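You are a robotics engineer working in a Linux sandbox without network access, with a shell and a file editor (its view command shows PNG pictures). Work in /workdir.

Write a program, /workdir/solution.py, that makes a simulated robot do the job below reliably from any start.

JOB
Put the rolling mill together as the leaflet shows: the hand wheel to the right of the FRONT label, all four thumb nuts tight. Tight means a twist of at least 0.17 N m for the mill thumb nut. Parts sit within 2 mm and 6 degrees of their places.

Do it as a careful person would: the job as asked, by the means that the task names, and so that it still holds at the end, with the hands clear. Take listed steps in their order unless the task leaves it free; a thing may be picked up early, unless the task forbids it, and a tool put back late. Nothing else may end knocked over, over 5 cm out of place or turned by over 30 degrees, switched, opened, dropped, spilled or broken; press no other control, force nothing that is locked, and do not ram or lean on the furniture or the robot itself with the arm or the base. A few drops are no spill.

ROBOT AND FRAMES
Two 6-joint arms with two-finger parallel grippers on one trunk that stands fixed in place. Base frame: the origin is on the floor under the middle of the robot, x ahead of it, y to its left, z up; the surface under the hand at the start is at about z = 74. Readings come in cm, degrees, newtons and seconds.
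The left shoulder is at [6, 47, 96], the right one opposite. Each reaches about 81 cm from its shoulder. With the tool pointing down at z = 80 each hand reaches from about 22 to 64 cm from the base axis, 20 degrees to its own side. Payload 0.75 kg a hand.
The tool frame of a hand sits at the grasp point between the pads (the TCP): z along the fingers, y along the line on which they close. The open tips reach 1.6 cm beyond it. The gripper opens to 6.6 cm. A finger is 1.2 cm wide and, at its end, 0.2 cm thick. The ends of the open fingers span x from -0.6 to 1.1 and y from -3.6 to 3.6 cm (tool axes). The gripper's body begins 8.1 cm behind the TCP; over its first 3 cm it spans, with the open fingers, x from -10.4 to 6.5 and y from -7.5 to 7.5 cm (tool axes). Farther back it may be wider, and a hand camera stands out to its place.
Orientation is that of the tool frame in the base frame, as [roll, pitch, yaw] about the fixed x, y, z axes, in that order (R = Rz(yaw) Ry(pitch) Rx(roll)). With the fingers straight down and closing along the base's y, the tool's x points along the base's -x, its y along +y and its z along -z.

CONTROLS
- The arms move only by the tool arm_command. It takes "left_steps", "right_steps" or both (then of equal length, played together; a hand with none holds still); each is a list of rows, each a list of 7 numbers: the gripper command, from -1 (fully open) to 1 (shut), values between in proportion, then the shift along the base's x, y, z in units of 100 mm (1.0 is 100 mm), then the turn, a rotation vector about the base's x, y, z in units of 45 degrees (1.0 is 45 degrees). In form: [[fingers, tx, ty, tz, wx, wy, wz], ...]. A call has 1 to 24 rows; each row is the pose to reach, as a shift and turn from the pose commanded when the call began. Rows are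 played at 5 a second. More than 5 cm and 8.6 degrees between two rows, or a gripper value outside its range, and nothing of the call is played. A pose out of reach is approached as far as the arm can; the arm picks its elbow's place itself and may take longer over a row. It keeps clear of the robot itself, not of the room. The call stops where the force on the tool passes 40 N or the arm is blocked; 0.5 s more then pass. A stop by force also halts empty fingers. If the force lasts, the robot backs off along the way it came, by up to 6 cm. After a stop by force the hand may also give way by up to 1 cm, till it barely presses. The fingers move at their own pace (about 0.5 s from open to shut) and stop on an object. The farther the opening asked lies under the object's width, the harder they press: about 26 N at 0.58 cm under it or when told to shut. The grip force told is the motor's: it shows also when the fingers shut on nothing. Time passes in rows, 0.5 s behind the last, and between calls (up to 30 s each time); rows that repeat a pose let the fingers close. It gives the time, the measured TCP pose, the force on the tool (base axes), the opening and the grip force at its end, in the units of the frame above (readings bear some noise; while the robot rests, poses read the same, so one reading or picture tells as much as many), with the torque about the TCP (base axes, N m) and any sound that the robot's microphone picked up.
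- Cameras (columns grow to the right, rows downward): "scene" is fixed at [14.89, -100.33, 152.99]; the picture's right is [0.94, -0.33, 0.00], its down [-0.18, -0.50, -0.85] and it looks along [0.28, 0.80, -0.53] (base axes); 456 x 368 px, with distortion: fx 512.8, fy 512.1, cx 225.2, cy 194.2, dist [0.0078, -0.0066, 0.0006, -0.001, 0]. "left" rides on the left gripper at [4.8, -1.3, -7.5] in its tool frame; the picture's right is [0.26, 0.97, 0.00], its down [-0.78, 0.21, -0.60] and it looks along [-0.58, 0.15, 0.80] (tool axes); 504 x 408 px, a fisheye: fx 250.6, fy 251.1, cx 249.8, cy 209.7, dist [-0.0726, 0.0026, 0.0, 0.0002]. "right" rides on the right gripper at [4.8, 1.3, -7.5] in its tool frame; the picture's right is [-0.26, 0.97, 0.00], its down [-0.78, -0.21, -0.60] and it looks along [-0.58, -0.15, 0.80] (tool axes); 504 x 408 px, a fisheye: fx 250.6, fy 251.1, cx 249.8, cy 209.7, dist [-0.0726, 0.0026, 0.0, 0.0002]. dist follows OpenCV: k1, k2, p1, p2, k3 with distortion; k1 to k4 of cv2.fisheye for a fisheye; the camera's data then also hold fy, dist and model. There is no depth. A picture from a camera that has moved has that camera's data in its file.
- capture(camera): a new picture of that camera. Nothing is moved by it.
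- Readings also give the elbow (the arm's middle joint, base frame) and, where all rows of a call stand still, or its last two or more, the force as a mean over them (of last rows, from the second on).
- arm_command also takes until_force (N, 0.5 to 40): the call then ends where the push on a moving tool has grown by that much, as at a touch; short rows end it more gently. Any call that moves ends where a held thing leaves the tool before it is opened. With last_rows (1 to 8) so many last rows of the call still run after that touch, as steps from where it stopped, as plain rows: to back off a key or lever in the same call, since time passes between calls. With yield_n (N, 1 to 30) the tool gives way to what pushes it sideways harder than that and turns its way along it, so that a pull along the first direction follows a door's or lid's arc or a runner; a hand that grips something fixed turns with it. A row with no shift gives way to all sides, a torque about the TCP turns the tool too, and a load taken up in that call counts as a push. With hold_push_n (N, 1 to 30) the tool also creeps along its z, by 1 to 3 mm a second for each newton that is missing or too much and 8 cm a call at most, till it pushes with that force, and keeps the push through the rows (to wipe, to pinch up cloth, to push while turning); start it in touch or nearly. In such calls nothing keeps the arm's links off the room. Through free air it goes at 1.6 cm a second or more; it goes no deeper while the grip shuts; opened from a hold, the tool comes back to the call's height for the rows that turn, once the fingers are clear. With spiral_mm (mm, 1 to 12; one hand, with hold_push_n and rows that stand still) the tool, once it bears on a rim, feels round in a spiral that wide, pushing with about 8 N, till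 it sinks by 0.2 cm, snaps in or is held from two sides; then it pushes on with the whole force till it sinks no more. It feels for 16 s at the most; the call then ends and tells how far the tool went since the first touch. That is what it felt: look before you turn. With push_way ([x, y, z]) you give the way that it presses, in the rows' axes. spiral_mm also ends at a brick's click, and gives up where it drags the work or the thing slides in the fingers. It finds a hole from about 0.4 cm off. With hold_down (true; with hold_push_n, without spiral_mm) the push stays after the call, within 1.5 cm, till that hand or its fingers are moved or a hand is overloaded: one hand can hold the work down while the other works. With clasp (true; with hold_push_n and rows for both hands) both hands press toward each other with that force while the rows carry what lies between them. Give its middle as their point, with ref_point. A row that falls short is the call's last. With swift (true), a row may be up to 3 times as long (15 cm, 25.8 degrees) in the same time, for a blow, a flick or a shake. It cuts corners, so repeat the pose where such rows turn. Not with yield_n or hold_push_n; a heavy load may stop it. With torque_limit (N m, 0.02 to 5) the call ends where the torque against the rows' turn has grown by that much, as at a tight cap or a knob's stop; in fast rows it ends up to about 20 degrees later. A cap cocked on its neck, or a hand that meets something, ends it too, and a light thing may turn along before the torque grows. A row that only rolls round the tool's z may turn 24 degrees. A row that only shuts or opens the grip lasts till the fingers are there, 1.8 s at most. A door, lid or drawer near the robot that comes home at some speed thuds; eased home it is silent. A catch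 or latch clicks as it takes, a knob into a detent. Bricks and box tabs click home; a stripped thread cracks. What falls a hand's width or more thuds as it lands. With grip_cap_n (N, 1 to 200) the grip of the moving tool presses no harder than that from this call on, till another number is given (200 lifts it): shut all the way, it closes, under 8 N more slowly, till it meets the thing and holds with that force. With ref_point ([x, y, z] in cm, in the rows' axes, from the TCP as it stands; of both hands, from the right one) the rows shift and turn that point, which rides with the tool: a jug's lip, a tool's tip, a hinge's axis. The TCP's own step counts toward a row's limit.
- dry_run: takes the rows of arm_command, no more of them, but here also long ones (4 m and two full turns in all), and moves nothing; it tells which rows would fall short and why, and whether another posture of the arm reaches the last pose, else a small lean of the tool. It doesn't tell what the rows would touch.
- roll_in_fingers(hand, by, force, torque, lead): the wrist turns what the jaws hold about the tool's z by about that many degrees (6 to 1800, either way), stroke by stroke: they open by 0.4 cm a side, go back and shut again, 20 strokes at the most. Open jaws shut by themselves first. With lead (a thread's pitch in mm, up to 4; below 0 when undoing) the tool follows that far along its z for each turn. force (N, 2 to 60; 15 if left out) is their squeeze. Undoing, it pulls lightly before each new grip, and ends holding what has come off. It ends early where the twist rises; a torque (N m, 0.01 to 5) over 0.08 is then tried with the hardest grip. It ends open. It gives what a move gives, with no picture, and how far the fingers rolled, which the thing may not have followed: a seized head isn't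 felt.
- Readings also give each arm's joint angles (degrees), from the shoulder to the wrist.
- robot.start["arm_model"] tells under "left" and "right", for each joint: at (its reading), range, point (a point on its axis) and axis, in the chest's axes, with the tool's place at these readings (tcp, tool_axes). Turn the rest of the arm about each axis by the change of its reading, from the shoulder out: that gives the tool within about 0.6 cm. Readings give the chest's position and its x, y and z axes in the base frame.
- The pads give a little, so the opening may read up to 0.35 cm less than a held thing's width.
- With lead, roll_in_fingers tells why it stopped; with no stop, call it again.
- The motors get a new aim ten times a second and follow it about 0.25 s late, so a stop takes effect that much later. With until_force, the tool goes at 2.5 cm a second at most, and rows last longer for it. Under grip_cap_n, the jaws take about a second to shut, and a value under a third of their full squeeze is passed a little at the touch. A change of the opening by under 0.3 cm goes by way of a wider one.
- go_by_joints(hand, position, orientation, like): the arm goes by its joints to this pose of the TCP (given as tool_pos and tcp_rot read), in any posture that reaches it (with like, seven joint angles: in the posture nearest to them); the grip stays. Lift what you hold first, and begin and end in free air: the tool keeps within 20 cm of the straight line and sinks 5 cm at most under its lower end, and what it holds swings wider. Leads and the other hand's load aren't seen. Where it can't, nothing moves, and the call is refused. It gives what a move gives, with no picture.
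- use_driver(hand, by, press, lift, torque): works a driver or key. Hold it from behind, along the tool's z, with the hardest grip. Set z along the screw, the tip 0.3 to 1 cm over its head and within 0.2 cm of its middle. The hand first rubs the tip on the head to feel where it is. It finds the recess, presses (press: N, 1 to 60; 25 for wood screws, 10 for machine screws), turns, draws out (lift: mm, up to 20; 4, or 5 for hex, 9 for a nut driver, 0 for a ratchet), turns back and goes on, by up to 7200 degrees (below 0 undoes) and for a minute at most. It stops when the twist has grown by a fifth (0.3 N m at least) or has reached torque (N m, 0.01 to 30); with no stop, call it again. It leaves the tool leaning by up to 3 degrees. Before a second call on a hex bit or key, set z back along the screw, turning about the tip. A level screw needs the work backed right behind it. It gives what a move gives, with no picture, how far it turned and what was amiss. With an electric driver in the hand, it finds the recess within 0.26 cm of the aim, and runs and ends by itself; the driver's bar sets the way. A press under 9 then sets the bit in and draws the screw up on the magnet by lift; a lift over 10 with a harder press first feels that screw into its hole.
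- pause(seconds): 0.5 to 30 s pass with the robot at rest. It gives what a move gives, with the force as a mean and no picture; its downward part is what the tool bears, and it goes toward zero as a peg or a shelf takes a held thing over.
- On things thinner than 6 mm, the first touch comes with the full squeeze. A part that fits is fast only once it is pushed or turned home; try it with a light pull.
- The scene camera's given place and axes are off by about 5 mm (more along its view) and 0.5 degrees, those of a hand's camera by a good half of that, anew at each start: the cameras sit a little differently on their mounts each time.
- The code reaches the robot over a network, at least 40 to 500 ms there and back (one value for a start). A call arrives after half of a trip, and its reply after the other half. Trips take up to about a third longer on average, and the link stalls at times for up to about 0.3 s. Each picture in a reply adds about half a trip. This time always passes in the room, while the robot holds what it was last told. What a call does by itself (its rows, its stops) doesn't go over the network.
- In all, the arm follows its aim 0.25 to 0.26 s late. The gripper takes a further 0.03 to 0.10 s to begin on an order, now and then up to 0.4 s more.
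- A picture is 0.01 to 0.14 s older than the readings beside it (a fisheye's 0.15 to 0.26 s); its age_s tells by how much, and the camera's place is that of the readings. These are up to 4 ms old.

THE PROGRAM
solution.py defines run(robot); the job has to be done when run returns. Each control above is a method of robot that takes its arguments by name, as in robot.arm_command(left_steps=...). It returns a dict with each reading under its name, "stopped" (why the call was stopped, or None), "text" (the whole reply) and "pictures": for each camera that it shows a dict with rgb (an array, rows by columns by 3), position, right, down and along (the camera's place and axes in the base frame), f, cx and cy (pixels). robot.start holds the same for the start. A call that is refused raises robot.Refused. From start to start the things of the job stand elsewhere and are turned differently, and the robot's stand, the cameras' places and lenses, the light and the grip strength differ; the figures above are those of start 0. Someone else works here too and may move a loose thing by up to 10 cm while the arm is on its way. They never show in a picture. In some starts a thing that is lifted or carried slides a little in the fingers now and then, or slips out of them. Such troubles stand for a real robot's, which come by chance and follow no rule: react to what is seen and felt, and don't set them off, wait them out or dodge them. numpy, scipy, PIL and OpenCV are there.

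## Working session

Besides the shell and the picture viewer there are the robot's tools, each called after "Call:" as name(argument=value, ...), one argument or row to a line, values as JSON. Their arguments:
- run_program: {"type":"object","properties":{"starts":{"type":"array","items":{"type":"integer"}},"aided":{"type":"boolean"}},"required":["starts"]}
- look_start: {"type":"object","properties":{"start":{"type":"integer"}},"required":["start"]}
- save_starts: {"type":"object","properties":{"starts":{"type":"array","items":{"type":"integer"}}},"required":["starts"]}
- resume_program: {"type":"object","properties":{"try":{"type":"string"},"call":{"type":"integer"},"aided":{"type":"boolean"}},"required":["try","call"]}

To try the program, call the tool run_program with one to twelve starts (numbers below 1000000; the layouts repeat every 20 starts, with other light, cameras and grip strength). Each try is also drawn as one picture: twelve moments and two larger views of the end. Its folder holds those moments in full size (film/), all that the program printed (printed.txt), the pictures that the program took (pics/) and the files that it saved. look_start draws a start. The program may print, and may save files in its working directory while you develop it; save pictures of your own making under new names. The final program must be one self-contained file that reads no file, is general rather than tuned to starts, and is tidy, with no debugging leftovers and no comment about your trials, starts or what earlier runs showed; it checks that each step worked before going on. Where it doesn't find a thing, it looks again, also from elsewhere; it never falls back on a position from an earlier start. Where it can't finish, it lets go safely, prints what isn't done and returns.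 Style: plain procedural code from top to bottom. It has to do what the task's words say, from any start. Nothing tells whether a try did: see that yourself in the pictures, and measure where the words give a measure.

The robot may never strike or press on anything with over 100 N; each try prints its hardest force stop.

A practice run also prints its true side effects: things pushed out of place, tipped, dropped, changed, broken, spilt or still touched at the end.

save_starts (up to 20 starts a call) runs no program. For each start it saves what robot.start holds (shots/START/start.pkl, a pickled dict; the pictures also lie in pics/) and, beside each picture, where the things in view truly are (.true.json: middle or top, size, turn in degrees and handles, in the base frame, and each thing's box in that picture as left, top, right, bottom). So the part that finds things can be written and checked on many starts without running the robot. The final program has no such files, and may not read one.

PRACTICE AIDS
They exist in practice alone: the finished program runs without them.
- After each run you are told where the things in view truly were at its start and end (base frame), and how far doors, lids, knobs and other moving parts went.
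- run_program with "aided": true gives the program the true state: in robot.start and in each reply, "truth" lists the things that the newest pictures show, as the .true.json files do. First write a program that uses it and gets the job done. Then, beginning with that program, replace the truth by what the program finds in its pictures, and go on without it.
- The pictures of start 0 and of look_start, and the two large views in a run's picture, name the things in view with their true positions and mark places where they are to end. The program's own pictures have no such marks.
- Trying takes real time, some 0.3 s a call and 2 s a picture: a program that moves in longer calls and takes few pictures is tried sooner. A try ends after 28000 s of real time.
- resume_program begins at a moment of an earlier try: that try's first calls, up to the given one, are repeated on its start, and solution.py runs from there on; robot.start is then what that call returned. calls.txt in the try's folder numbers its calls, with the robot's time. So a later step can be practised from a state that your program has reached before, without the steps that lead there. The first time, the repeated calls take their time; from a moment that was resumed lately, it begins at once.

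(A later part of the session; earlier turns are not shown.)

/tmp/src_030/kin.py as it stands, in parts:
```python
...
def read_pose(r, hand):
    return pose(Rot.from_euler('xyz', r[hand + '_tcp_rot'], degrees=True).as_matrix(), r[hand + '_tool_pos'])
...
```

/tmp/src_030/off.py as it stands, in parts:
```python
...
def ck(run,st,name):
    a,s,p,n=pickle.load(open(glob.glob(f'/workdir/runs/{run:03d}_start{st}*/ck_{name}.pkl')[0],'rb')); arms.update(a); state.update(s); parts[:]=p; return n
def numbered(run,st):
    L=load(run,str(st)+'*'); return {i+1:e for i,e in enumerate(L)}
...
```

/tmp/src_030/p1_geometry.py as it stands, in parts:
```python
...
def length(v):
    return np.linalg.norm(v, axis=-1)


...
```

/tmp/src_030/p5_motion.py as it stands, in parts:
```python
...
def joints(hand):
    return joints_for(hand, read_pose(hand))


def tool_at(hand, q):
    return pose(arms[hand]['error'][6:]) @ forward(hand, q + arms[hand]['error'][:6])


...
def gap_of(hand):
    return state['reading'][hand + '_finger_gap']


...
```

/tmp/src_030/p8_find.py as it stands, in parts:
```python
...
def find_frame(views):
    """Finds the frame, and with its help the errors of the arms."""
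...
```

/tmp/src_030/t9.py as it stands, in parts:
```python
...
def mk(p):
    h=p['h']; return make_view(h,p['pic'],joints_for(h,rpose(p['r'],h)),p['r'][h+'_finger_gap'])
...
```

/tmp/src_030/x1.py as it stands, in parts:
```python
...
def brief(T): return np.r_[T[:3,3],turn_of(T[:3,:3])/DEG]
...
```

Call:
run_program(
  starts=[61,65,78,68,72,73],
  aided=true,
)

```text
start 61: the program ran to its end; ended at 1845 s after 1047 calls; force stops 0; side effects: none; picture: runs/031_start61/film.png
truly, at the start (base frame, cm): bronze bearing block middle [35.2, -3.4, 75.6], turned 102.0 degrees; bronze bearing block middle [51.2, 39.7, 74.8], turned 23.0 degrees; hand wheel roller middle [55.4, 23.1, 77.9], turned -90.0 degrees; double bearing block middle [33.0, 6.9, 75.9], turned 85.0 degrees; double bearing block middle [70.0, 18.2, 75.2], turned -169.0 degrees; plain roller middle [62.7, 24.0, 77.9], turned -90.0 degrees; blue bearing cap middle [37.5, 14.8, 76.0], turned -145.0 degrees; blue bearing cap middle [51.3, 34.1, 75.7], turned 17.0 degrees; mill yoke middle [58.6, -19.3, 77.1], turned -160.0 degrees; adjusting gear middle [44.3, 17.7, 75.8], turned -63.0 degrees; adjusting gear middle [44.5, -29.8, 75.0], turned 111.0 degrees; gap handle middle [35.8, -28.3, 76.9], turned -7.0 degrees; mill thumb nut middle [40.0, 9.0, 75.5], turned -90.0 degrees; mill thumb nut middle [40.0, 3.2, 75.5], turned -90.0 degrees; mill thumb nut middle [40.0, -2.6, 75.5], turned -90.0 degrees; mill thumb nut middle [38.9, -8.6, 75.5], turned 172.0 degrees
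truly, at the end (base frame, cm): bronze bearing block middle [52.7, -1.4, 79.0], turned 84.0 degrees; hand wheel roller middle [52.9, 1.9, 79.7], turned -95.0 degrees; double bearing block middle [52.6, -1.3, 81.3], turned 85.0 degrees; double bearing block middle [53.4, 7.0, 81.3], turned -95.0 degrees; plain roller middle [53.0, 2.8, 82.8], turned -96.0 degrees; blue bearing cap middle [52.6, -1.3, 84.1], turned 85.0 degrees; mill yoke middle [53.1, 2.9, 86.7], turned -95.0 degrees; adjusting gear middle [52.6, -1.2, 87.4], turned -107.0 degrees; adjusting gear middle [53.4, 7.1, 87.4], turned 51.0 degrees; gap handle middle [53.0, 3.0, 88.8], turned -95.0 degrees; mill thumb nut middle [57.7, 6.6, 86.9], turned -142.0 degrees; mill thumb nut middle [49.1, 7.4, 86.9], turned -109.0 degrees; mill thumb nut middle [56.9, -1.7, 86.9], turned 104.0 degrees; mill thumb nut middle [48.4, -1.0, 86.9], turned 20.0 degrees
Trying again, because the bronze slipped from the fingers.
Trying again, because the double slipped from the fingers.
Trying again, because the wheel slipped from the fingers.
Trying again, because the mill is not where it was.
Trying again, because the mill is not where it was.
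The mill is assembled.

start 65: the program ran to its end; ended at 2013 s after 978 calls; force stops 0; side effects: none; picture: runs/031_start65/film.png
truly, at the start (base frame, cm): bronze bearing block middle [30.9, 31.4, 75.6], turned 143.0 degrees; bronze bearing block middle [43.8, 22.2, 75.6], turned -76.0 degrees; hand wheel roller middle [50.4, 28.1, 77.9], turned -90.0 degrees; double bearing block middle [63.5, 32.0, 75.9], turned 166.0 degrees; double bearing block middle [28.3, 17.1, 76.0], turned -56.0 degrees; plain roller middle [57.7, 29.0, 77.9], turned -90.0 degrees; blue bearing cap middle [28.1, 7.8, 75.6], turned 157.0 degrees; blue bearing cap middle [61.5, 9.9, 76.0], turned -26.0 degrees; mill yoke middle [55.6, -21.8, 76.4], turned 122.0 degrees; adjusting gear middle [34.0, -25.4, 75.0], turned -118.0 degrees; adjusting gear middle [61.6, -6.6, 75.8], turned 92.0 degrees; gap handle middle [31.3, -15.9, 77.2], turned -156.0 degrees; mill thumb nut middle [35.5, 23.8, 75.5], turned 73.0 degrees; mill thumb nut middle [35.0, 8.2, 75.5], turned -90.0 degrees; mill thumb nut middle [35.0, 2.4, 75.5], turned -90.0 degrees; mill thumb nut middle [35.0, -3.4, 75.5], turned -90.0 degrees
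truly, at the end (base frame, cm): hand wheel roller middle [47.1, 7.5, 79.7], turned -97.0 degrees; double bearing block middle [46.7, 4.3, 81.3], turned -97.0 degrees; plain roller middle [47.2, 8.4, 82.8], turned -96.0 degrees; blue bearing cap middle [46.7, 4.3, 84.1], turned -97.0 degrees; mill yoke middle [47.2, 8.5, 86.7], turned -97.0 degrees; adjusting gear middle [47.7, 12.6, 87.4], turned 28.0 degrees; adjusting gear middle [46.7, 4.3, 87.4], turned 92.0 degrees; gap handle middle [47.2, 8.5, 88.8], turned -96.0 degrees; mill thumb nut middle [52.0, 12.1, 86.9], turned 131.0 degrees; mill thumb nut middle [43.4, 13.1, 86.9], turned -74.0 degrees; mill thumb nut middle [42.5, 4.7, 86.9], turned -142.0 degrees; mill thumb nut middle [51.0, 3.7, 86.9], turned -74.0 degrees; mill frame middle [47.2, 8.4, 81.1], turned -97.0 degrees
Trying again, because the nut is not where it was.
Trying again, because the bronze slipped from the fingers.
Trying again, because the nut is not where it was.
Trying again, because the mill is not where it was.
Trying again, because the mill is not where it was.
The mill is assembled.

start 78: the program ran to its end; ended at 1763 s after 1124 calls; force stops 0; side effects: none; picture: runs/031_start78/film.png
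truly, at the start (base frame, cm): bronze bearing block middle [31.4, 39.9, 74.8], turned 124.0 degrees; bronze bearing block middle [28.0, -2.4, 74.8], turned 28.0 degrees; hand wheel roller middle [50.4, 23.1, 77.9], turned -90.0 degrees; double bearing block middle [37.1, 29.2, 76.3], turned 135.0 degrees; double bearing block middle [45.5, 36.1, 75.2], turned 64.0 degrees; plain roller middle [57.7, 24.0, 77.9], turned -90.0 degrees; blue bearing cap middle [28.4, 20.9, 75.7], turned -62.0 degrees; blue bearing cap middle [38.7, 12.1, 76.0], turned 132.0 degrees; mill yoke middle [59.5, -11.6, 76.1], turned -90.0 degrees; adjusting gear middle [40.8, -32.1, 75.0], turned 40.0 degrees; adjusting gear middle [51.4, -26.9, 75.8], turned -103.0 degrees; gap handle middle [27.9, -20.4, 76.4], turned 108.0 degrees; mill thumb nut middle [33.8, 13.1, 75.5], turned -176.0 degrees; mill thumb nut middle [35.0, 3.2, 75.5], turned -90.0 degrees; mill thumb nut middle [34.2, -4.2, 75.5], turned -129.0 degrees; mill thumb nut middle [35.0, -8.4, 75.5], turned -90.0 degrees
truly, at the end (base frame, cm): hand wheel roller middle [47.2, 2.4, 79.7], turned -98.0 degrees; double bearing block middle [46.8, -0.9, 81.3], turned 82.0 degrees; plain roller middle [47.3, 3.4, 82.8], turned -98.0 degrees; blue bearing cap middle [46.8, -0.8, 84.1], turned -98.0 degrees; mill yoke middle [47.4, 3.4, 86.7], turned -98.0 degrees; adjusting gear middle [48.0, 7.5, 87.4], turned -21.0 degrees; adjusting gear middle [46.9, -0.8, 87.4], turned -174.0 degrees; gap handle middle [47.4, 3.4, 88.8], turned 82.0 degrees; mill thumb nut middle [43.6, 8.0, 86.9], turned 169.0 degrees; mill thumb nut middle [51.1, -1.4, 86.9], turned 23.0 degrees; mill thumb nut middle [52.2, 6.9, 86.9], turned -144.0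 degrees; mill thumb nut middle [42.5, -0.3, 86.9], turned 97.0 degrees; purple cloth middle [67.7, -42.3, 74.0], its own corners [[54.9, -29.3, 74.1], [54.5, -54.2, 74.1], [79.7, -54.9, 74.1], [80.1, -29.9, 74.2]], 100% lying open
Trying again, because the bronze slipped from the fingers.
Trying again, because the bronze slipped from the fingers.
Trying again, because the cap slipped from the fingers.
Trying again, because the mill is not where it was.
Trying again, because the yoke slipped from the fingers.
Trying again, because the mill is not where it was.
Trying again, because the mill is not where it was.
Trying again, because the mill is not where it was.
Trying again, because the mill is not where it was.
The mill is assembled.

start 68: the program ran to its end; ended at 858 s after 512 calls; force stops 13, the hardest at 40 N; side effects: mill frame was pushed out of place; picture: runs/031_start68/film.png
truly, at the start (base frame, cm): bronze bearing block middle [35.6, 17.9, 75.6], turned 146.0 degrees; bronze bearing block middle [44.5, 29.4, 75.6], turned 85.0 degrees; hand wheel roller middle [55.4, 23.1, 77.9], turned -90.0 degrees; double bearing block middle [39.7, 42.5, 75.5], turned -163.0 degrees; double bearing block middle [57.0, 34.7, 75.9], turned -180.0 degrees; plain roller middle [62.7, 24.0, 77.9], turned -90.0 degrees; blue bearing cap middle [38.5, -13.6, 76.0], turned -111.0 degrees; blue bearing cap middle [47.2, 40.3, 75.2], turned 1.0 degrees; mill yoke middle [61.1, -13.6, 77.1], turned 133.0 degrees; adjusting gear middle [43.2, -25.3, 75.8], turned -113.0 degrees; adjusting gear middle [54.5, -31.4, 75.0], turned 156.0 degrees; gap handle middle [32.8, 0.9, 76.4], turned 118.0 degrees; mill thumb nut middle [40.0, 9.0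, 75.5], turned -90.0 degrees; mill thumb nut middle [40.0, 3.2, 75.5], turned -90.0 degrees; mill thumb nut middle [40.0, -2.6, 75.5], turned -90.0 degrees; mill thumb nut middle [40.0, -8.4, 75.5], turned -90.0 degrees
truly, at the end (base frame, cm): hand wheel roller middle [41.1, 8.5, 79.7], turned -87.0 degrees; double bearing block middle [41.2, 5.2, 81.3], turned 92.0 degrees; plain roller middle [41.0, 9.3, 82.8], turned -88.0 degrees; blue bearing cap middle [41.2, 5.1, 84.1], turned -88.0 degrees; blue bearing cap middle [40.9, 13.6, 84.1], turned 92.0 degrees; mill yoke middle [57.9, -2.9, 76.1], turned 152.0 degrees; adjusting gear middle [43.1, -25.2, 75.8], turned -113.0 degrees; adjusting gear middle [54.5, -31.4, 75.0], turned 156.0 degrees; gap handle middle [55.5, 45.5, 76.4], turned 180.0 degrees; mill thumb nut middle [37.2, 34.7, 74.7], turned -114.0 degrees; mill thumb nut middle [49.0, 22.9, 75.5], turned -62.0 degrees; mill thumb nut middle [36.8, -3.7, 75.5], turned -139.0 degrees; mill thumb nut middle [39.9, -8.3, 75.5], turned -90.0 degrees; mill frame middle [41.0, 9.4, 81.1], turned -88.0 degrees
Trying again, because the arm was stopped on its way.
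Trying again, because the arm was stopped on its way.
Trying again, because the arm was stopped on its way.
Trying again, because the arm was stopped on its way.
Trying again, because the arm was stopped on its way.
Trying again, because the arm was stopped on its way.
Not done: mounting a yoke, mounting a nut, mounting a nut, mounting a nut, mounting a nut, tightening a nut, tightening a nut, tightening a nut, tightening a nut, mounting a gear, mounting a gear, mounting a handle, putting the mill back.
Trying again, because the arm was stopped on its way.
Trying again, because the arm was stopped on its way.

start 72: the program ran to its end; ended at 1518 s after 968 calls; force stops 0; side effects: none; picture: runs/031_start72/film.png
truly, at the start (base frame, cm): bronze bearing block middle [28.5, 24.8, 75.3], turned 62.0 degrees; bronze bearing block middle [63.2, 20.6, 75.3], turned 30.0 degrees; hand wheel roller middle [50.4, 28.1, 77.9], turned -90.0 degrees; double bearing block middle [37.2, 43.9, 75.5], turned -123.0 degrees; double bearing block middle [41.9, 30.9, 76.3], turned 13.0 degrees; plain roller middle [57.7, 29.0, 77.9], turned -90.0 degrees; blue bearing cap middle [29.5, -7.8, 75.7], turned 81.0 degrees; blue bearing cap middle [68.8, 33.0, 75.2], turned -49.0 degrees; mill yoke middle [55.6, -22.3, 76.4], turned 22.0 degrees; adjusting gear middle [46.9, -10.8, 75.8], turned -100.0 degrees; adjusting gear middle [27.9, 9.3, 75.4], turned -103.0 degrees; gap handle middle [36.3, -9.9, 77.2], turned 107.0 degrees; mill thumb nut middle [36.7, 20.2, 75.5], turned -85.0 degrees; mill thumb nut middle [36.8, 9.8, 75.5], turned -55.0 degrees; mill thumb nut middle [35.0, 2.4, 75.5], turned -90.0 degrees; mill thumb nut middle [35.0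, -3.4, 75.5], turned -90.0 degrees
truly, at the end (base frame, cm): hand wheel roller middle [47.0, 7.2, 79.7], turned -95.0 degrees; double bearing block middle [46.7, 3.9, 81.3], turned 85.0 degrees; plain roller middle [47.1, 8.0, 82.8], turned -95.0 degrees; blue bearing cap middle [46.7, 3.9, 84.1], turned 85.0 degrees; mill yoke middle [47.1, 8.0, 86.7], turned 85.0 degrees; adjusting gear middle [47.4, 12.2, 87.4], turned 7.0 degrees; adjusting gear middle [46.7, 3.8, 87.4], turned -85.0 degrees; gap handle middle [47.1, 8.0, 88.8], turned 86.0 degrees; mill thumb nut middle [43.2, 12.6, 86.9], turned -141.0 degrees; mill thumb nut middle [42.4, 4.3, 86.9], turned -111.0 degrees; mill thumb nut middle [51.7, 11.9, 86.9], turned -123.0 degrees; mill thumb nut middle [51.0, 3.5, 86.9], turned -169.0 degrees
Trying again, because the mill is not where it was.
Trying again, because the mill is not where it was.
The mill is assembled.

start 73: the program ran to its end; ended at 560 s after 403 calls; force stops 4, the hardest at 40 N; side effects: mill frame was pushed out of place; picture: runs/031_start73/film.png
truly, at the start (base frame, cm): bronze bearing block middle [44.7, 36.7, 74.8], turned -65.0 degrees; bronze bearing block middle [35.7, 32.5, 75.6], turned 33.0 degrees; hand wheel roller middle [55.4, 23.1, 77.9], turned -90.0 degrees; double bearing block middle [33.1, 4.0, 75.9], turned -32.0 degrees; double bearing block middle [55.2, 34.3, 76.0], turned 47.0 degrees; plain roller middle [62.7, 24.0, 77.9], turned -90.0 degrees; blue bearing cap middle [37.2, 14.1, 76.0], turned -102.0 degrees; blue bearing cap middle [44.6, -5.1, 76.0], turned -151.0 degrees; mill yoke middle [62.0, -13.4, 77.1], turned -37.0 degrees; adjusting gear middle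 [43.0, -28.5, 75.5], turned 91.0 degrees; adjusting gear middle [51.2, -28.9, 75.5], turned -125.0 degrees; gap handle middle [33.1, -18.3, 76.8], turned 179.0 degrees; mill thumb nut middle [40.0, 9.0, 75.5], turned -90.0 degrees; mill thumb nut middle [42.0, 4.7, 75.5], turned 30.0 degrees; mill thumb nut middle [40.0, -2.6, 75.5], turned -90.0 degrees; mill thumb nut middle [40.0, -8.4, 75.5], turned -90.0 degrees
truly, at the end (base frame, cm): bronze bearing block middle [40.5, -6.6, 79.0], turned 89.0 degrees; bronze bearing block middle [40.3, -15.0, 79.0], turned 89.0 degrees; hand wheel roller middle [56.4, 2.7, 76.8], turned -30.0 degrees; double bearing block middle [33.1, 4.0, 75.9], turned -32.0 degrees; double bearing block middle [55.3, 34.3, 76.0], turned 46.0 degrees; plain roller middle [62.6, 23.9, 77.9], turned -90.0 degrees; blue bearing cap middle [37.1, 14.0, 76.0], turned -102.0 degrees; blue bearing cap middle [39.3, -22.0, 76.0], turned -149.0 degrees; mill yoke middle [61.9, -13.5, 77.1], turned -37.0 degrees; adjusting gear middle [42.9, -28.6, 75.5], turned 92.0 degrees; adjusting gear middle [51.1, -29.0, 75.5], turned -124.0 degrees; gap handle middle [50.8, -20.4, 77.2], turned -179.0 degrees; mill thumb nut middle [39.9, 8.9, 75.5], turned -90.0 degrees; mill thumb nut middle [59.7, -17.5, 75.5], turned -60.0 degrees; mill thumb nut middle [52.1, -15.9, 75.5], turned -89.0 degrees; mill thumb nut middle [44.5, -22.0, 75.5], turned -173.0 degrees
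Trying again, because the wheel sits badly in the fingers.
Trying again, because the wheel sits badly in the fingers.
Trying again, because the arm was stopped on its way.
Trying again, because the arm was stopped on its way.
Trying again, because the arm was stopped on its way.
Trying again, because the arm was stopped on its way.
Not done: mounting a wheel, mounting a double, mounting a double, mounting a roller, mounting a cap, mounting a cap, mounting a yoke, mounting a nut, mounting a nut, mounting a nut, mounting a nut, tightening a nut, tightening a nut, tightening a nut, tightening a nut, mounting a gear, mounting a gear, mounting a handle, putting the mill back.
```

```bash
cd /workdir; n=$(grep "TROUBLE the arm" runs/031_start68/out.txt | head -1 | sed 's/^\[\([0-9]*\).*/\1/'); ./lg 31 68 50 $n | grep -E "plan" | cut -c1-150; ./lg 31 68 $((n-14)) $((n+22)) | cut -c1-190
```

```text
56 plan handle [32.95 .98 76.42 -.44 .38 118.18] cost 5.8 left [55.19 45.67 76.4 0. 0. 180.] lean 0 0 1.6 4
73 plan bronze [35.76 18.02 75.62 -.89 .75 55.8] cost 4.7 left [37.74 24.61 75.58 0. 0. 150.] lean 1 0 2.45 4
86 plan nut [40.28 3.29 75.55 -3.1 -2.56 1.05] cost 4.9 left [49.09 23.15 75.5 0. 0. 30.] lean 4 0 2.35 25
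101 plan nut [40.22 -2.44 75.54 3.33 -1.53 -7.59] cost 5.3 right [37.19 -3.89 75.5 0. 0. -60.] lean 4 0 2.35 21
114 plan nut [40.29 9.06 75.55 -.38 -3.88 1.21] cost 5.3 left [37.04 35.11 74.7 0. 0. -30.] lean 4 0 2.35 18
157 plan bronze [37.63 24.64 75.58 0. 0. 150.] cost 1.5 left seat lean 0 0 2.45 3
188 plan bronze [44.48 29.64 75.59 .59 .18 175.46] cost 1.5 left seat lean 0 0 2.45 3
216 plan wheel [55.58 24.23 77.58 -1.4 11.99 .46] cost .8 left seat lean 11 10 3.0 10
249 plan double [56.95 34.92 75.95 -12.66 13.17 89.6] cost 1.4 left seat lean 11 5 2.45 3
280 plan double [39.77 42.61 75.55 .64 -.58 107.51] cost .9 left seat lean 1 0 2.45 3
307 plan roller [62.88 24.17 77.83 -2.11 3.78 -.49] cost .2 left seat lean 8 0 3.0 2
338 plan cap [38.69 -13.53 76. .06 -1.1 159.47] cost 9.7 right [42.34 -2.37 75.97 -0. -0. -90.] lean 10 10 2.45 11
352 plan cap [42.36 -2.31 75.97 -0. -0. -90.] cost 4.0 left seat lean 10 10 2.45 3
382 plan cap [47.2 40.41 75.25 -1.24 -2.65 91.05] cost 2.0 left seat lean 3 0 2.45 3
406 plan yoke [61.42 -13.59 77.34 -.33 -.13 42.4] cost 29.6 right [57.01 -2.32 76.15 0. 0. 60.] lean 30 30 .7 12
421 plan yoke [57.11 -2.16 76.15 0. 0. 60.] cost 16.6 left [41.83 45.62 75.35 0. 0. 30.] lean 40 40 .7 3
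419 down [.19 -.01 .19 -.05 -.56 .19]
421 plan yoke [57.11 -2.16 76.15 0. 0. 60.] cost 16.6 left [41.83 45.62 75.35 0. 0. 30.] lean 40 40 .7 3
424 pick .69 [57.14 -1.53 76.2 .11 .25 60.82] [.56 .29 .05 .21 .15 .82]
430 held .54 [-0. .02 -0. -.12 -.19 -.14] .77
431 !! arm_command stopped in row 4 (left hand): the force on the tool passed its limit at 40 N (the readings are from after the stop); the commanded pose is now the mea []
431 TROUBLE the arm was stopped on its way
436 down [-.11 .02 .04 .02 -.01 -.2]
438 plan yoke [57.14 -1.53 76.2 .11 .25 60.82] cost 16.6 left [41.83 45.62 75.35 0. 0. 30.] lean 40 40 .7 3
440 pick .70 [57.09 -1.69 76.21 .09 .21 60.95] [-.16 -.03 .01 -.03 -.02 .13]
445 !! arm_command stopped in row 4 (left hand): the force on the tool passed its limit at 40 N (the readings are from after the stop); the commanded pose is now the mea []
445 TROUBLE the arm was stopped on its way
450 down [0. .03 .09 -.2 .03 -.25]
452 plan yoke [57.09 -1.69 76.21 .09 .21 60.95] cost 16.6 left [41.83 45.62 75.35 0. 0. 30.] lean 40 40 .7 3
```

```bash
cd /workdir && n=$(grep "TROUBLE the wheel" runs/031_start73/out.txt | head -1 | sed 's/^\[\([0-9]*\).*/\1/'); ./lg 31 73 0 $n | grep -E "plan|SHOVED|frame" | cut -c1-150; ./lg 31 73 $((n-10)) $((n+100)) | cut -c1-150 | head -50
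```

```text
53 spot frame .67
53 frame 13 1.31 [54.88 1.9 74.8 0. 0. -.67]
56 plan handle [33.5 -19.16 76.8 .4 -12.83 -1.39] cost 6.2 right [51.19 -21.55 77.2 0. 0. 0.] lean 8 5 1.6 5
71 plan cap [45.29 -6.23 76.3 12.21 -5.38 118.88] cost 6.4 right [39.65 -22.92 75.97 0. 0. 120.] lean 21 10 2.45 13
86 plan nut [40.71 -3.79 75.56 3.7 -2.98 -.44] cost 6.8 right [52.56 -17.07 75.5 0. 0. 0.] lean 1 5 2.35 41
102 plan nut [42.93 3.64 75.63 -11.72 -6.15 -.74] cost 10.2 right [60.04 -18.66 75.5 -0. -0. -90.] lean 15 20 2.35 34
114 plan nut [40.62 -9.41 75.56 .12 -5. .48] cost 8.8 right [44.99 -22.98 75.5 -0. -0. -90.] lean 12 15 2.35 29
161 SHOVED [41.06 -11.58 75. .14 -.08 -2.06] [40.73 -10.93 74.8 0. 0. -.67]
161 plan bronze [36.87 31.79 75.77 6.32 1.2 122.02] cost 9.7 left [41.43 1.06 75.58 0. 0. 90.] lean 4 5 2.45 19
176 plan bronze [41.61 1.09 75.58 0. 0. 90.] cost 9.3 left [41.43 1.06 75.58 0. 0. 90.] lean 5 5 2.45 13
189 plan bronze [41.33 1. 75.58 0. 0. 90.] cost 4.0 right seat lean 0 0 2.45 3
223 plan bronze [46.07 35.78 74.88 3.36 -.32 24.95] cost 9.8 left [41.43 1.06 75.58 0. 0. 90.] lean 3 0 2.45 13
238 plan bronze [41.51 .99 75.58 0. 0. 90.] cost 3.8 right seat lean 0 0 2.45 3
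275 plan wheel [56.65 22.94 77.58 -1.33 -3.05 -1.21] cost 11.2 left [56.41 .89 77.6 0. 0. 60.] lean 31 31 3.0 15
275 mill .61 291 [-.07 .01 -.02 .33 .11 .14]
275 SEATED bronze .62 67 [.01 .01 -.03] [.62 .12] ([40.5, -6.6, 79.0], 89.0, 0)
275 CHECKPOINT 3 cpu 32 clock 387.2
275 plan wheel [56.65 22.94 77.58 -1.33 -3.05 -1.21] cost 11.2 left [56.41 .89 77.6 0. 0. 60.] lean 31 31 3.0 15
278 pick .57 [56.53 22.94 77.8 -.51 .47 -.78] [-.11 -.01 .23 .79 3.52 .44]
284 held .09 [.3 .07 .04 .16 1.76 -.42] 2.92
284 TROUBLE the wheel sits badly in the fingers
290 down [.26 .04 .06 -.33 -.01 .07]
292 plan wheel [56.53 22.94 77.8 -.51 .47 -.78] cost 11.2 left [56.41 .89 77.6 0. 0. 60.] lean 31 31 3.0 15
294 pick .54 [56.57 22.96 77.91 -.34 3.6 -.65] [.03 .02 .12 .14 3.13 .15]
299 held .09 [-.02 .01 .07 .32 -2.38 .52] 2.95
299 TROUBLE the wheel sits badly in the fingers
305 down [.11 -.01 -.02 -.2 -.33 -.16]
307 plan wheel [56.57 22.96 77.91 -.34 3.6 -.65] cost 11.2 left [56.41 .89 77.6 0. 0. 60.] lean 32 31 3.0 15
309 pick .51 [56.61 22.94 77.97 -.52 5.67 -.42] [.04 -.02 .06 -.19 2.07 .23]
317 held .47 [.01 .06 -.06 -2.32 .18 1.38] 2.95
320 down [.02 -.06 .04 -.24 .08 .06]
322 plan wheel [56.48 .87 77.6 0. 0. 60.] cost 3.3 right seat lean 31 10 3.0 5
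326 pick .29 [56.04 1.2 77.16 -.7 -3.01 59.24] [.07 .55 -.44 -2.02 -2.15 -.74]
336 held .53 [.05 .01 .25 -.4 -.3 -.23] 2.95
337 !! arm_command stopped in row 4 (right hand): the force on the tool passed its limit at 40 N (the readings are from after the stop); the commanded
337 TROUBLE the arm was stopped on its way
343 down [.41 -.09 .34 -.09 -1.06 0.]
345 plan wheel [56.04 1.2 77.16 -.7 -3.01 59.24] cost 1.9 right seat lean 34 10 3.0 5
347 pick .59 [56.07 1.36 76.4 -5.3 -5.87 59.78] [.12 .08 -.75 -5.15 -.21 .7]
356 !! arm_command stopped in row 5 (right hand): the force on the tool passed its limit at 40 N (the readings are from after the stop); the commanded
356 TROUBLE the arm was stopped on its way
361 down [.24 -.01 .14 -.23 -.67 -.02]
363 plan wheel [56.07 1.36 76.4 -5.3 -5.87 59.78] cost 2.9 right seat lean 34 5 3.0 5
366 pick .58 [56.37 1.54 76.57 -5.79 -8.6 58.72] [.31 -.18 .13 -1.74 -1.97 -1.08]
374 !! arm_command stopped in row 4 (right hand): the force on the tool passed its limit at 40 N (the readings are from after the stop); the commanded
374 TROUBLE the arm was stopped on its way
379 down [.14 .06 .03 .18 -.4 -.09]
381 plan wheel [56.37 1.54 76.57 -5.79 -8.6 58.72] cost 3.3 right seat lean 37 5 3.0 6
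383 pick .59 [56.2 1.69 76.34 -4.46 -10.6 59.01] [.02 .26 -.2 .17 -2.3 .15]
```

```bash
cd /workdir/src && export OMP_NUM_THREADS=1 OPENBLAS_NUM_THREADS=1 && cat > mv.py <<'E'
# mv.py RUN START from to [base]: moves with joints
import sys
from off import *
run,s,a,b=map(int,sys.argv[1:5]); base=int(sys.argv[5]) if len(sys.argv)>5 else 0
for n,e in numbered(run,s).items():
    if a<=n+base<=b and e['kind']=='move':
        state['reading']=e['r']; k=e['k']; h=k.get('hand') or ('left' if 'left_steps' in k else 'right'); rows=k.get(h+'_steps')
        print(n+base,h[0],len(rows) if rows else 'J',read_pose(h)[:3,3].round(1),(joints(h)/DEG).round().astype(int),np.round(e['r'][h+'_force']).astype(int),gap_of(h),'STOP' if e['r']['stopped'] else '', (10*np.array(rows)[:6,1:4]).round(1).tolist() if e['r']['stopped'] and rows else '')
E
python mv.py 31 68 426 433; python mv.py 31 73 332 339; python - <<'E'
from off import *
# static force reading against the elbow angle
R=[]
for run,s in ((31,61),(31,68),(31,73),(30,60),(31,72)):
    for n,e in numbered(run,s).items():
        if e['kind']=='move':
            state['reading']=e['r']; k=e['k']; h=k.get('hand') or ('left' if 'left_steps' in k else 'right')
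            R.append((joints(h)[2]/DEG,length(np.array(e['r'][h+'_force']))))
R=np.array(R)
for a in range(15,70,5):
    m=(R[:,0]>=a)&(R[:,0]<a+5)
    if m.any(): print(a,m.sum(),np.percentile(R[m,1],[50,90,100]))
E
```

```text
426 l 5 [57.  -0.7 77.7] [ 39  64  46  24  33 -34] [0 0 3] 2.18  
427 l 2 [56.9 -1.  77.8] [ 39  64  47  26  33 -36] [ 5 -5 -1] 2.18  
428 l 2 [56.9 -1.  77.8] [ 39  64  47  26  33 -36] [-7  6  1] 0.77  
429 l 4 [56.7 -0.8 80. ] [ 39  61  48  24  35 -34] [ 13  -9 -12] 0.77  
431 l 24 [56.  -0.3 80.5] [ 39  61  46  21  41 -30] [ 2 -2 -1] 0.77 STOP [[-0.0, 0.0, 3.7], [-0.3, 0.1, 7.1], [-0.5, 0.3, 10.5], [0.8, 4.0, 9.9], [1.8, 7.7, 9.3], [2.5, 11.5, 8.8]]
432 l 12 [56.6 -0.9 89.7] [ 39  56  40  18  50 -26] [  3  -2 -11] 0.77  
433 l J [56.8 -1.  90. ] [ 39  56  39  19  49 -26] [ 14 -11  -4] 0.77  
332 r 1 [56.7  0.2 77.6] [43 65 42  0 40 78] [ 6  6 -4] 4.5  
333 r 1 [56.6  0.3 77.6] [43 65 42  0 40 77] [12 12 -5] 4.5  
334 r 2 [56.6  0.2 77.6] [43 65 42 -1 40 77] [12 11 -1] 2.99  
335 r 4 [56.7  0.4 80.6] [43 63 41  0 43 77] [  6   6 -11] 2.95  
337 r 20 [56.1  0.1 82.9] [43 62 37  0 51 76] [ 2  1 -1] 2.95 STOP [[-0.1, 0.0, 3.2], [-0.3, -0.1, 6.3], [-0.6, -0.2, 9.3], [-0.8, -0.3, 10.5], [-1.1, -0.5, 12.8], [-1.5, -0.9, 15.1]]
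338 r 14 [56.7  0.9 92.2] [43 60 24  1 64 76] [ 9  9 -6] 2.95  
339 r J [56.6  0.8 91.6] [43 60 24  1 63 76] [17 16 -5] 2.95  
20 4 [14.56 21.67 24.54]
25 21 [14.17 20.16 22.01]
30 35 [14.52 20.91 25.88]
35 111 [11.01 19.03 25.27]
40 244 [ 9.17 18.93 23.59]
45 212 [ 8.97 17.57 21.91]
50 142 [ 7.01 16.19 23.32]
55 180 [ 6.18 14.85 22.85]
60 165 [ 5.81 13.84 30.16]
65 248 [ 5.02 13.1  29.89]
```

```bash
cd /workdir && for s in 61 65 78 72; do echo "== $s"; grep -B2 -A2 "TROUBLE the mill is not" runs/031_start$s/out.txt | grep -v "TROUBLE\|^--\|post\|plan" | tr -s ' ' | cut -c1-100; done; n=$(grep "CHECKPOINT 21" runs/031_start61/out.txt | sed 's/^\[\([0-9]*\).*/\1/'); ./lg 31 61 $n | cut -c1-110 | sed 's/shove //' | head -48
```

```text
== 61
[968 1408s] shove 108 [ 5.97 -4.12] 0.42 28 [-23.2, 21.3, -5.9] 1.92
[973 1416s] mill 0.23 548 [-0.29 0.07 -0.06 0.02 0.31 -0.68]
[981 1431s] spot mill 0 0.57 [47.4 7. 74.86 -0.35 -0.19 -7.18]
[995 1466s] shove 108 [ 4. -2.81] 0.57 24 [-21.4, 19.3, -5.1] 1.94
[1000 1472s] mill 0.22 508 [-0.45 0.08 -0.08 -0.05 0.51 -0.69]
[1008 1486s] spot mill 0 0.55 [49.21 5.74 74.85 -0.37 -0.18 -6.87]
== 65
[936 1581s] shove 108 [ 1.55 -2.01] 1.17 27 [-19.9, 19.6, -5.8] 1.92
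[941 1591s] mill 0.11 792 [-1.32 -1.46 -0.6 0.45 -0.6 1.09]
[949 1606s] spot mill 0 0.29 [46.12 9.44 74.82 -0.08 -0.14 -4.18]
[949 1616s] spot mill 4 0.29 [46.12 9.44 74.82 -0.08 -0.14 -4.18]
[964 1688s] shove 82 [ 0.1 -0.9] 0.59 24 [-18.7, 18.6, -3.6] 1.98
[969 1698s] mill 0.10 626 [-0.41 0.47 -0.02 0.21 0.25 3.77]
[977 1712s] spot mill 0 0.35 [47.53 8.33 74.75 0.09 -0.15 -6.36]
[977 1712s] CHECKPOINT 22 cpu 120 clock 2005.2
== 78
[544 566s] held 0.55 [ 0.02 0.01 -0.01 0.06 0.05 -0.49] 2.98
[544 566s] mill 0.18 75 [ 0.07 0.08 -0.11 -0.23 0.14 0.25]
[550 576s] down [ 0.69 -0.59 0.08 -0.59 0. -0.78]
[558 586s] spot mill 0 0.58 [36.57 7.83 74.9 -0.2 0.09 2.63]
[1035 1324s] mill 0.25 341 [-0.63 -0.02 0.08 -0.15 -0.18 -0.81]
[1035 1324s] mill 0.24 344 [-0.02 -0.03 0.01 -0.02 -0.07 -0.3 ]
[1042 1337s] spot mill 0 0.48 [41.51 6.18 74.92 -0.66 0.31 -6.6 ]
[1059 1371s] shove 108 [ 3.26 -2.65] 0.59 26 [-21.2, 19.7, -4.9] 1.97
[1064 1378s] mill 0.20 488 [-0.47 -0.04 -0.12 -0.13 0.67 -1.12]
[1071 1390s] spot mill 0 0.49 [43.7 5.27 74.92 -0.27 0.51 -8.8 ]
[1084 1420s] shove 108 [ 1.99 -1.55] 0.41 23 [-19.0, 16.0, -4.5] 1.94
[1089 1426s] mill 0.22 465 [-0.54 0.03 -0.06 -0.21 0.37 -0.71]
[1096 1440s] spot mill 0 0.49 [45.01 4.25 74.9 -0.32 0.45 -7.46]
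[1110 1469s] shove 108 [ 0.52 -0.7 ] 0.56 23 [-18.6, 15.6, -3.1] 1.94
[1115 1476s] mill 0.21 481 [-0.61 -0.06 -0.1 -0.17 0.78 -1.29]
[1123 1489s] spot mill 0 0.48 [46.59 3.37 74.81 -0.33 0.07 -7.62]
[1123 1489s] CHECKPOINT 22 cpu 95 clock 1756.2
== 72
[927 1375s] shove 108 [ 1.56 -1.69] 0.91 27 [-20.3, 15.1, -5.5] 1.85
[932 1382s] mill 0.16 691 [-1.24 0.45 -0.5 0.94 0.29 1.01]
[940 1396s] spot mill 0 0.44 [46.3 8.85 74.78 0.31 -0.54 -4.92]
[954 1426s] shove 87 [ 0.12 -0.54] 0.64 24 [-18.1, 14.6, -5.9] 1.89
[959 1434s] mill 0.11 647 [-0.32 0.36 -0.07 0.07 0.47 1.91]
[967 1448s] spot mill 0 0.46 [47.68 7.64 74.74 -0.39 -0.56 -5.1 ]
[967 1448s] CHECKPOINT 22 cpu 70 clock 1510.7
927 mill .52 741 [-.02 -.02 .02 -.3 .05 .1]
927 SEATED handle .63 125 [.01 .03 .05] [.63 .16 .6] ([40.3, 9.8, 88.8], -87.0, 0)
927 CHECKPOINT 21 cpu 75 clock 1621.2
927 post -25.0 left 27 [-4.92 4.2 5.03 173.87 0. 46.59] 30 [59. 27. 110. -48. 37. -79.] [56. 48. 85. -85. 46. 
931 mill .41 523 [-.11 .01 .18 -.17 .07 -.08]
935 0 [13.79 -6.4] .13 8 [-8.2, -4.4, -2.1] 1.79
936 2 [13.77 -6.38] .13 10 [-16.5, 7.3, 4.3] 1.79
937 3 [13.74 -6.38] .12 13 [-18.9, 11.1, 3.9] 1.79
938 4 [13.58 -6.34] .13 16 [-19.0, 8.7, 1.3] 1.79
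939 6 [13.06 -6.31] .16 18 [-18.5, 11.8, -2.4] 1.79
940 13 [12.65 -6.26] .18 19 [-20.7, 13.1, -3.8] 1.79
941 21 [12.04 -6.12] .20 21 [-18.6, 11.3, -5.8] 1.79
942 32 [11.51 -5.99] .22 23 [-19.4, 14.7, -7.7] 1.81
943 43 [10.89 -5.86] .26 24 [-17.4, 13.1, -9.8] 1.82
944 57 [10.34 -5.68] .35 26 [-21.6, 18.5, -7.1] 1.83
945 73 [9.61 -5.53] .43 27 [-18.5, 16.1, -11.7] 1.85
946 97 [8.92 -5.34] .53 28 [-19.4, 19.3, -10.5] 1.87
947 108 [8.59 -5.14] .61 29 [-19.6, 19.2, -9.5] 1.86
952 mill .36 521 [-.59 -.37 .09 -.45 -.49 -5.13]
952 mill .40 521 [-.19 .02 .02 -.18 .39 .18]
952 SHOVED [44.76 8.09 74.91 -.61 -.09 -4.87] [54.13 3.28 74.8 0. 0. .07]
952 post -25.2 left 27 [-4.92 4.2 5.03 173.87 0. 46.59] 30 [53. 31. 104. -46. 32. -94.] [56. 48. 85. -85. 46. 
954 mill .42 528 [.08 -.01 .08 .05 .11 -.14]
958 26 [8.77 -5.12] .11 8 [-12.2, 9.9, 5.3] 1.89
959 31 [8.74 -5.1] .11 10 [-15.6, 10.6, 5.7] 1.89
960 34 [8.73 -5.08] .11 13 [-18.5, 14.0, 6.0] 1.89
961 37 [8.66 -5.05] .12 15 [-19.8, 15.4, 2.4] 1.89
962 39 [8.48 -4.96] .11 18 [-19.1, 14.9, -3.2] 1.89
963 45 [8.07 -4.74] .16 20 [-20.3, 12.8, -3.8] 1.89
964 57 [7.68 -4.55] .20 22 [-19.6, 14.5, -5.1] 1.89
965 70 [7.21 -4.44] .25 23 [-20.2, 15.4, -7.3] 1.9
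966 83 [6.73 -4.31] .34 25 [-21.6, 16.7, -8.4] 1.91
967 104 [6.05 -4.11] .42 27 [-19.8, 16.0, -8.1] 1.94
968 108 [5.97 -4.12] .42 28 [-23.2, 21.3, -5.9] 1.92
973 mill .23 548 [-.29 .07 -.06 .02 .31 -.68]
973 TROUBLE the mill is not where it was
981 spot mill 0 .57 [47.4 7. 74.86 -.35 -.19 -7.18]
981 post -25.3 left 27 [-4.92 4.2 5.03 173.87 0. 46.59] 30 [50. 34. 98. -42. 32. -102.] [56. 48. 85. -85. 46. 
983 mill .44 527 [-.08 -.12 .15 -.22 .15 -.35]
987 31 [6.01 -4.09] .32 8 [-13.0, 13.7, 7.9] 1.95
988 35 [5.97 -4.06] .31 10 [-16.2, 13.1, 6.1] 1.98
989 38 [5.9 -4.04] .31 13 [-21.8, 19.4, 6.8] 1.98
990 41 [5.71 -3.87] .34 15 [-15.6, 11.7, 1.2] 1.98
991 49 [5.4 -3.56] .34 17 [-18.1, 14.0, -.3] 1.92
992 62 [5.05 -3.35] .39 19 [-19.4, 17.1, -1.4] 1.92
993 74 [4.76 -3.17] .45 20 [-20.9, 16.0, -1.3] 1.94
994 88 [4.34 -2.94] .48 22 [-18.4, 11.9, -6.1] 1.92
995 108 [4. -2.81] .57 24 [-21.4, 19.3, -5.1] 1.94
```

```bash
cd /workdir/src && export OMP_NUM_THREADS=1 OPENBLAS_NUM_THREADS=1 && grep -h "^\[[0-9]* [0-9]*s\] frame" ../runs/03[01]*/out.txt | cut -d']' -f2 | tr -s ' ' | tr '\n' '|'; cat > t24.py <<'E'
from off import *
import dev,sys
run,s=map(int,sys.argv[1:3])
ck(run,s,0); L=numbered(run,s)
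for h in SIDE: print(arms[h]['error'][:6]/DEG,arms[h]['error'][6:],brief(arms[h]['eye'])); arms[h]['error']=np.zeros(9)
P=[(n,e) for n,e in L.items() if n<=53 and e['kind']=='pic'][6:]
V=[mk(e) for n,e in P]
old=dev.calibrate_arms; S=[]
def cal(s,m):
    S[:]=s; r=old(s,m); print(len(s),s[-1][0],round(state['residual'],2),r[:2,3]); return r
dev.calibrate_arms=cal
M=find_frame(V)
for h,q,seen,slack in S: print(h,brief(inv(M)@tool_at(h,q)@seen),np.sqrt(np.diag(slack))[:3])
E
python t24.py 31 73
```

```text
 frame 15 0.93 [53.74 2.47 74.8 0. 0. -0.34| frame 12 0.93 [49.13 7.68 74.8 0. 0. -0.32| frame 15 0.64 [54.41 3.11 74.8 0. 0. 0.21| frame 14 1.01 [53.73 2.66 74.8 0. 0. -0.46| frame 14 0.71 [48.48 2.51 74.8 0. 0. -0.29| frame 15 0.73 [54.28 2.75 74.8 0. 0. -0.28| frame 15 0.78 [54.13 3.28 74.8 0. 0. 0.07| frame 12 0.82 [49.19 7.87 74.8 0. 0. 0.01| frame 15 0.7 [54.26 3.17 74.8 0. 0. 0.22| frame 14 0.85 [49.55 7.6 74.8 0. 0. -0.33| frame 13 1.31 [54.88 1.9 74.8 0. 0. -0.67| frame 14 0.71 [48.21 3.09 74.8 0. 0. 0.11|[-1.73 -0.04 -0.23  7.18 -1.97 -0.19] [0.6 0.1 0.1] [  4.93  -1.19  -7.47 -31.4  -23.78  72.4 ]
[ 0.26  0.31 -0.52 -4.07 -1.46  1.53] [-0.6  -0.1  -0.08] [  4.66   1.23  -7.86 -25.76 -33.41 100.72]
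spot frame 0.66
1 left 0.7 [53.13  0.48]
2 right 0.77 [54.45  1.68]
3 left 1.22 [54.9   1.62]
4 right 1.45 [55.16  1.64]
5 right 1.42 [55.19  1.69]
6 left 1.4 [55.03  1.67]
7 left 1.35 [54.93  1.66]
8 left 1.34 [54.86  1.7 ]
9 left 1.35 [54.8   1.78]
10 right 1.33 [54.89  1.84]
11 right 1.33 [54.9  1.9]
12 right 1.33 [54.87  1.9 ]
13 right 1.31 [54.88  1.9 ]
frame 13 1.31 [54.88  1.9  74.8   0.    0.   -0.67]
left [ 0.21 -0.49  0.13 -0.52 -0.44  0.42] [0.02 0.02 0.03]
right [-0.06 -0.06 -0.07 -0.26 -0.61  1.03] [0.02 0.02 0.02]
left [ 0.03  0.15 -0.01  0.2  -0.12  0.11] [0.03 0.02 0.03]
right [ 0.05 -0.07  0.02  0.13 -0.02 -0.45] [0.03 0.02 0.03]
right [ 0.07  0.11  0.04  0.18 -0.1  -0.31] [0.02 0.02 0.03]
left [-0.05  0.16 -0.09  0.16  0.13  0.15] [0.05 0.03 0.04]
left [-0.06  0.02 -0.04 -0.04  0.42 -0.14] [0.05 0.05 0.05]
left [-0.09 -0.01 -0.08  0.23 -0.19 -0.59] [0.04 0.1  0.06]
left [ 0.03 -0.15  0.12 -0.08 -0.07 -0.38] [0.05 0.06 0.05]
right [ 0.24 -0.15 -0.19 -0.3   0.32 -0.48] [0.13 0.04 0.1 ]
right [-0.07  0.09 -0.01  0.14  0.44  0.1 ] [0.03 0.08 0.05]
right [-0.03  0.21  0.03  0.18  0.13  0.44] [0.06 0.08 0.05]
right [-0.1  -0.01 -0.05  0.19  0.41  0.63] [0.08 0.1  0.09]
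```

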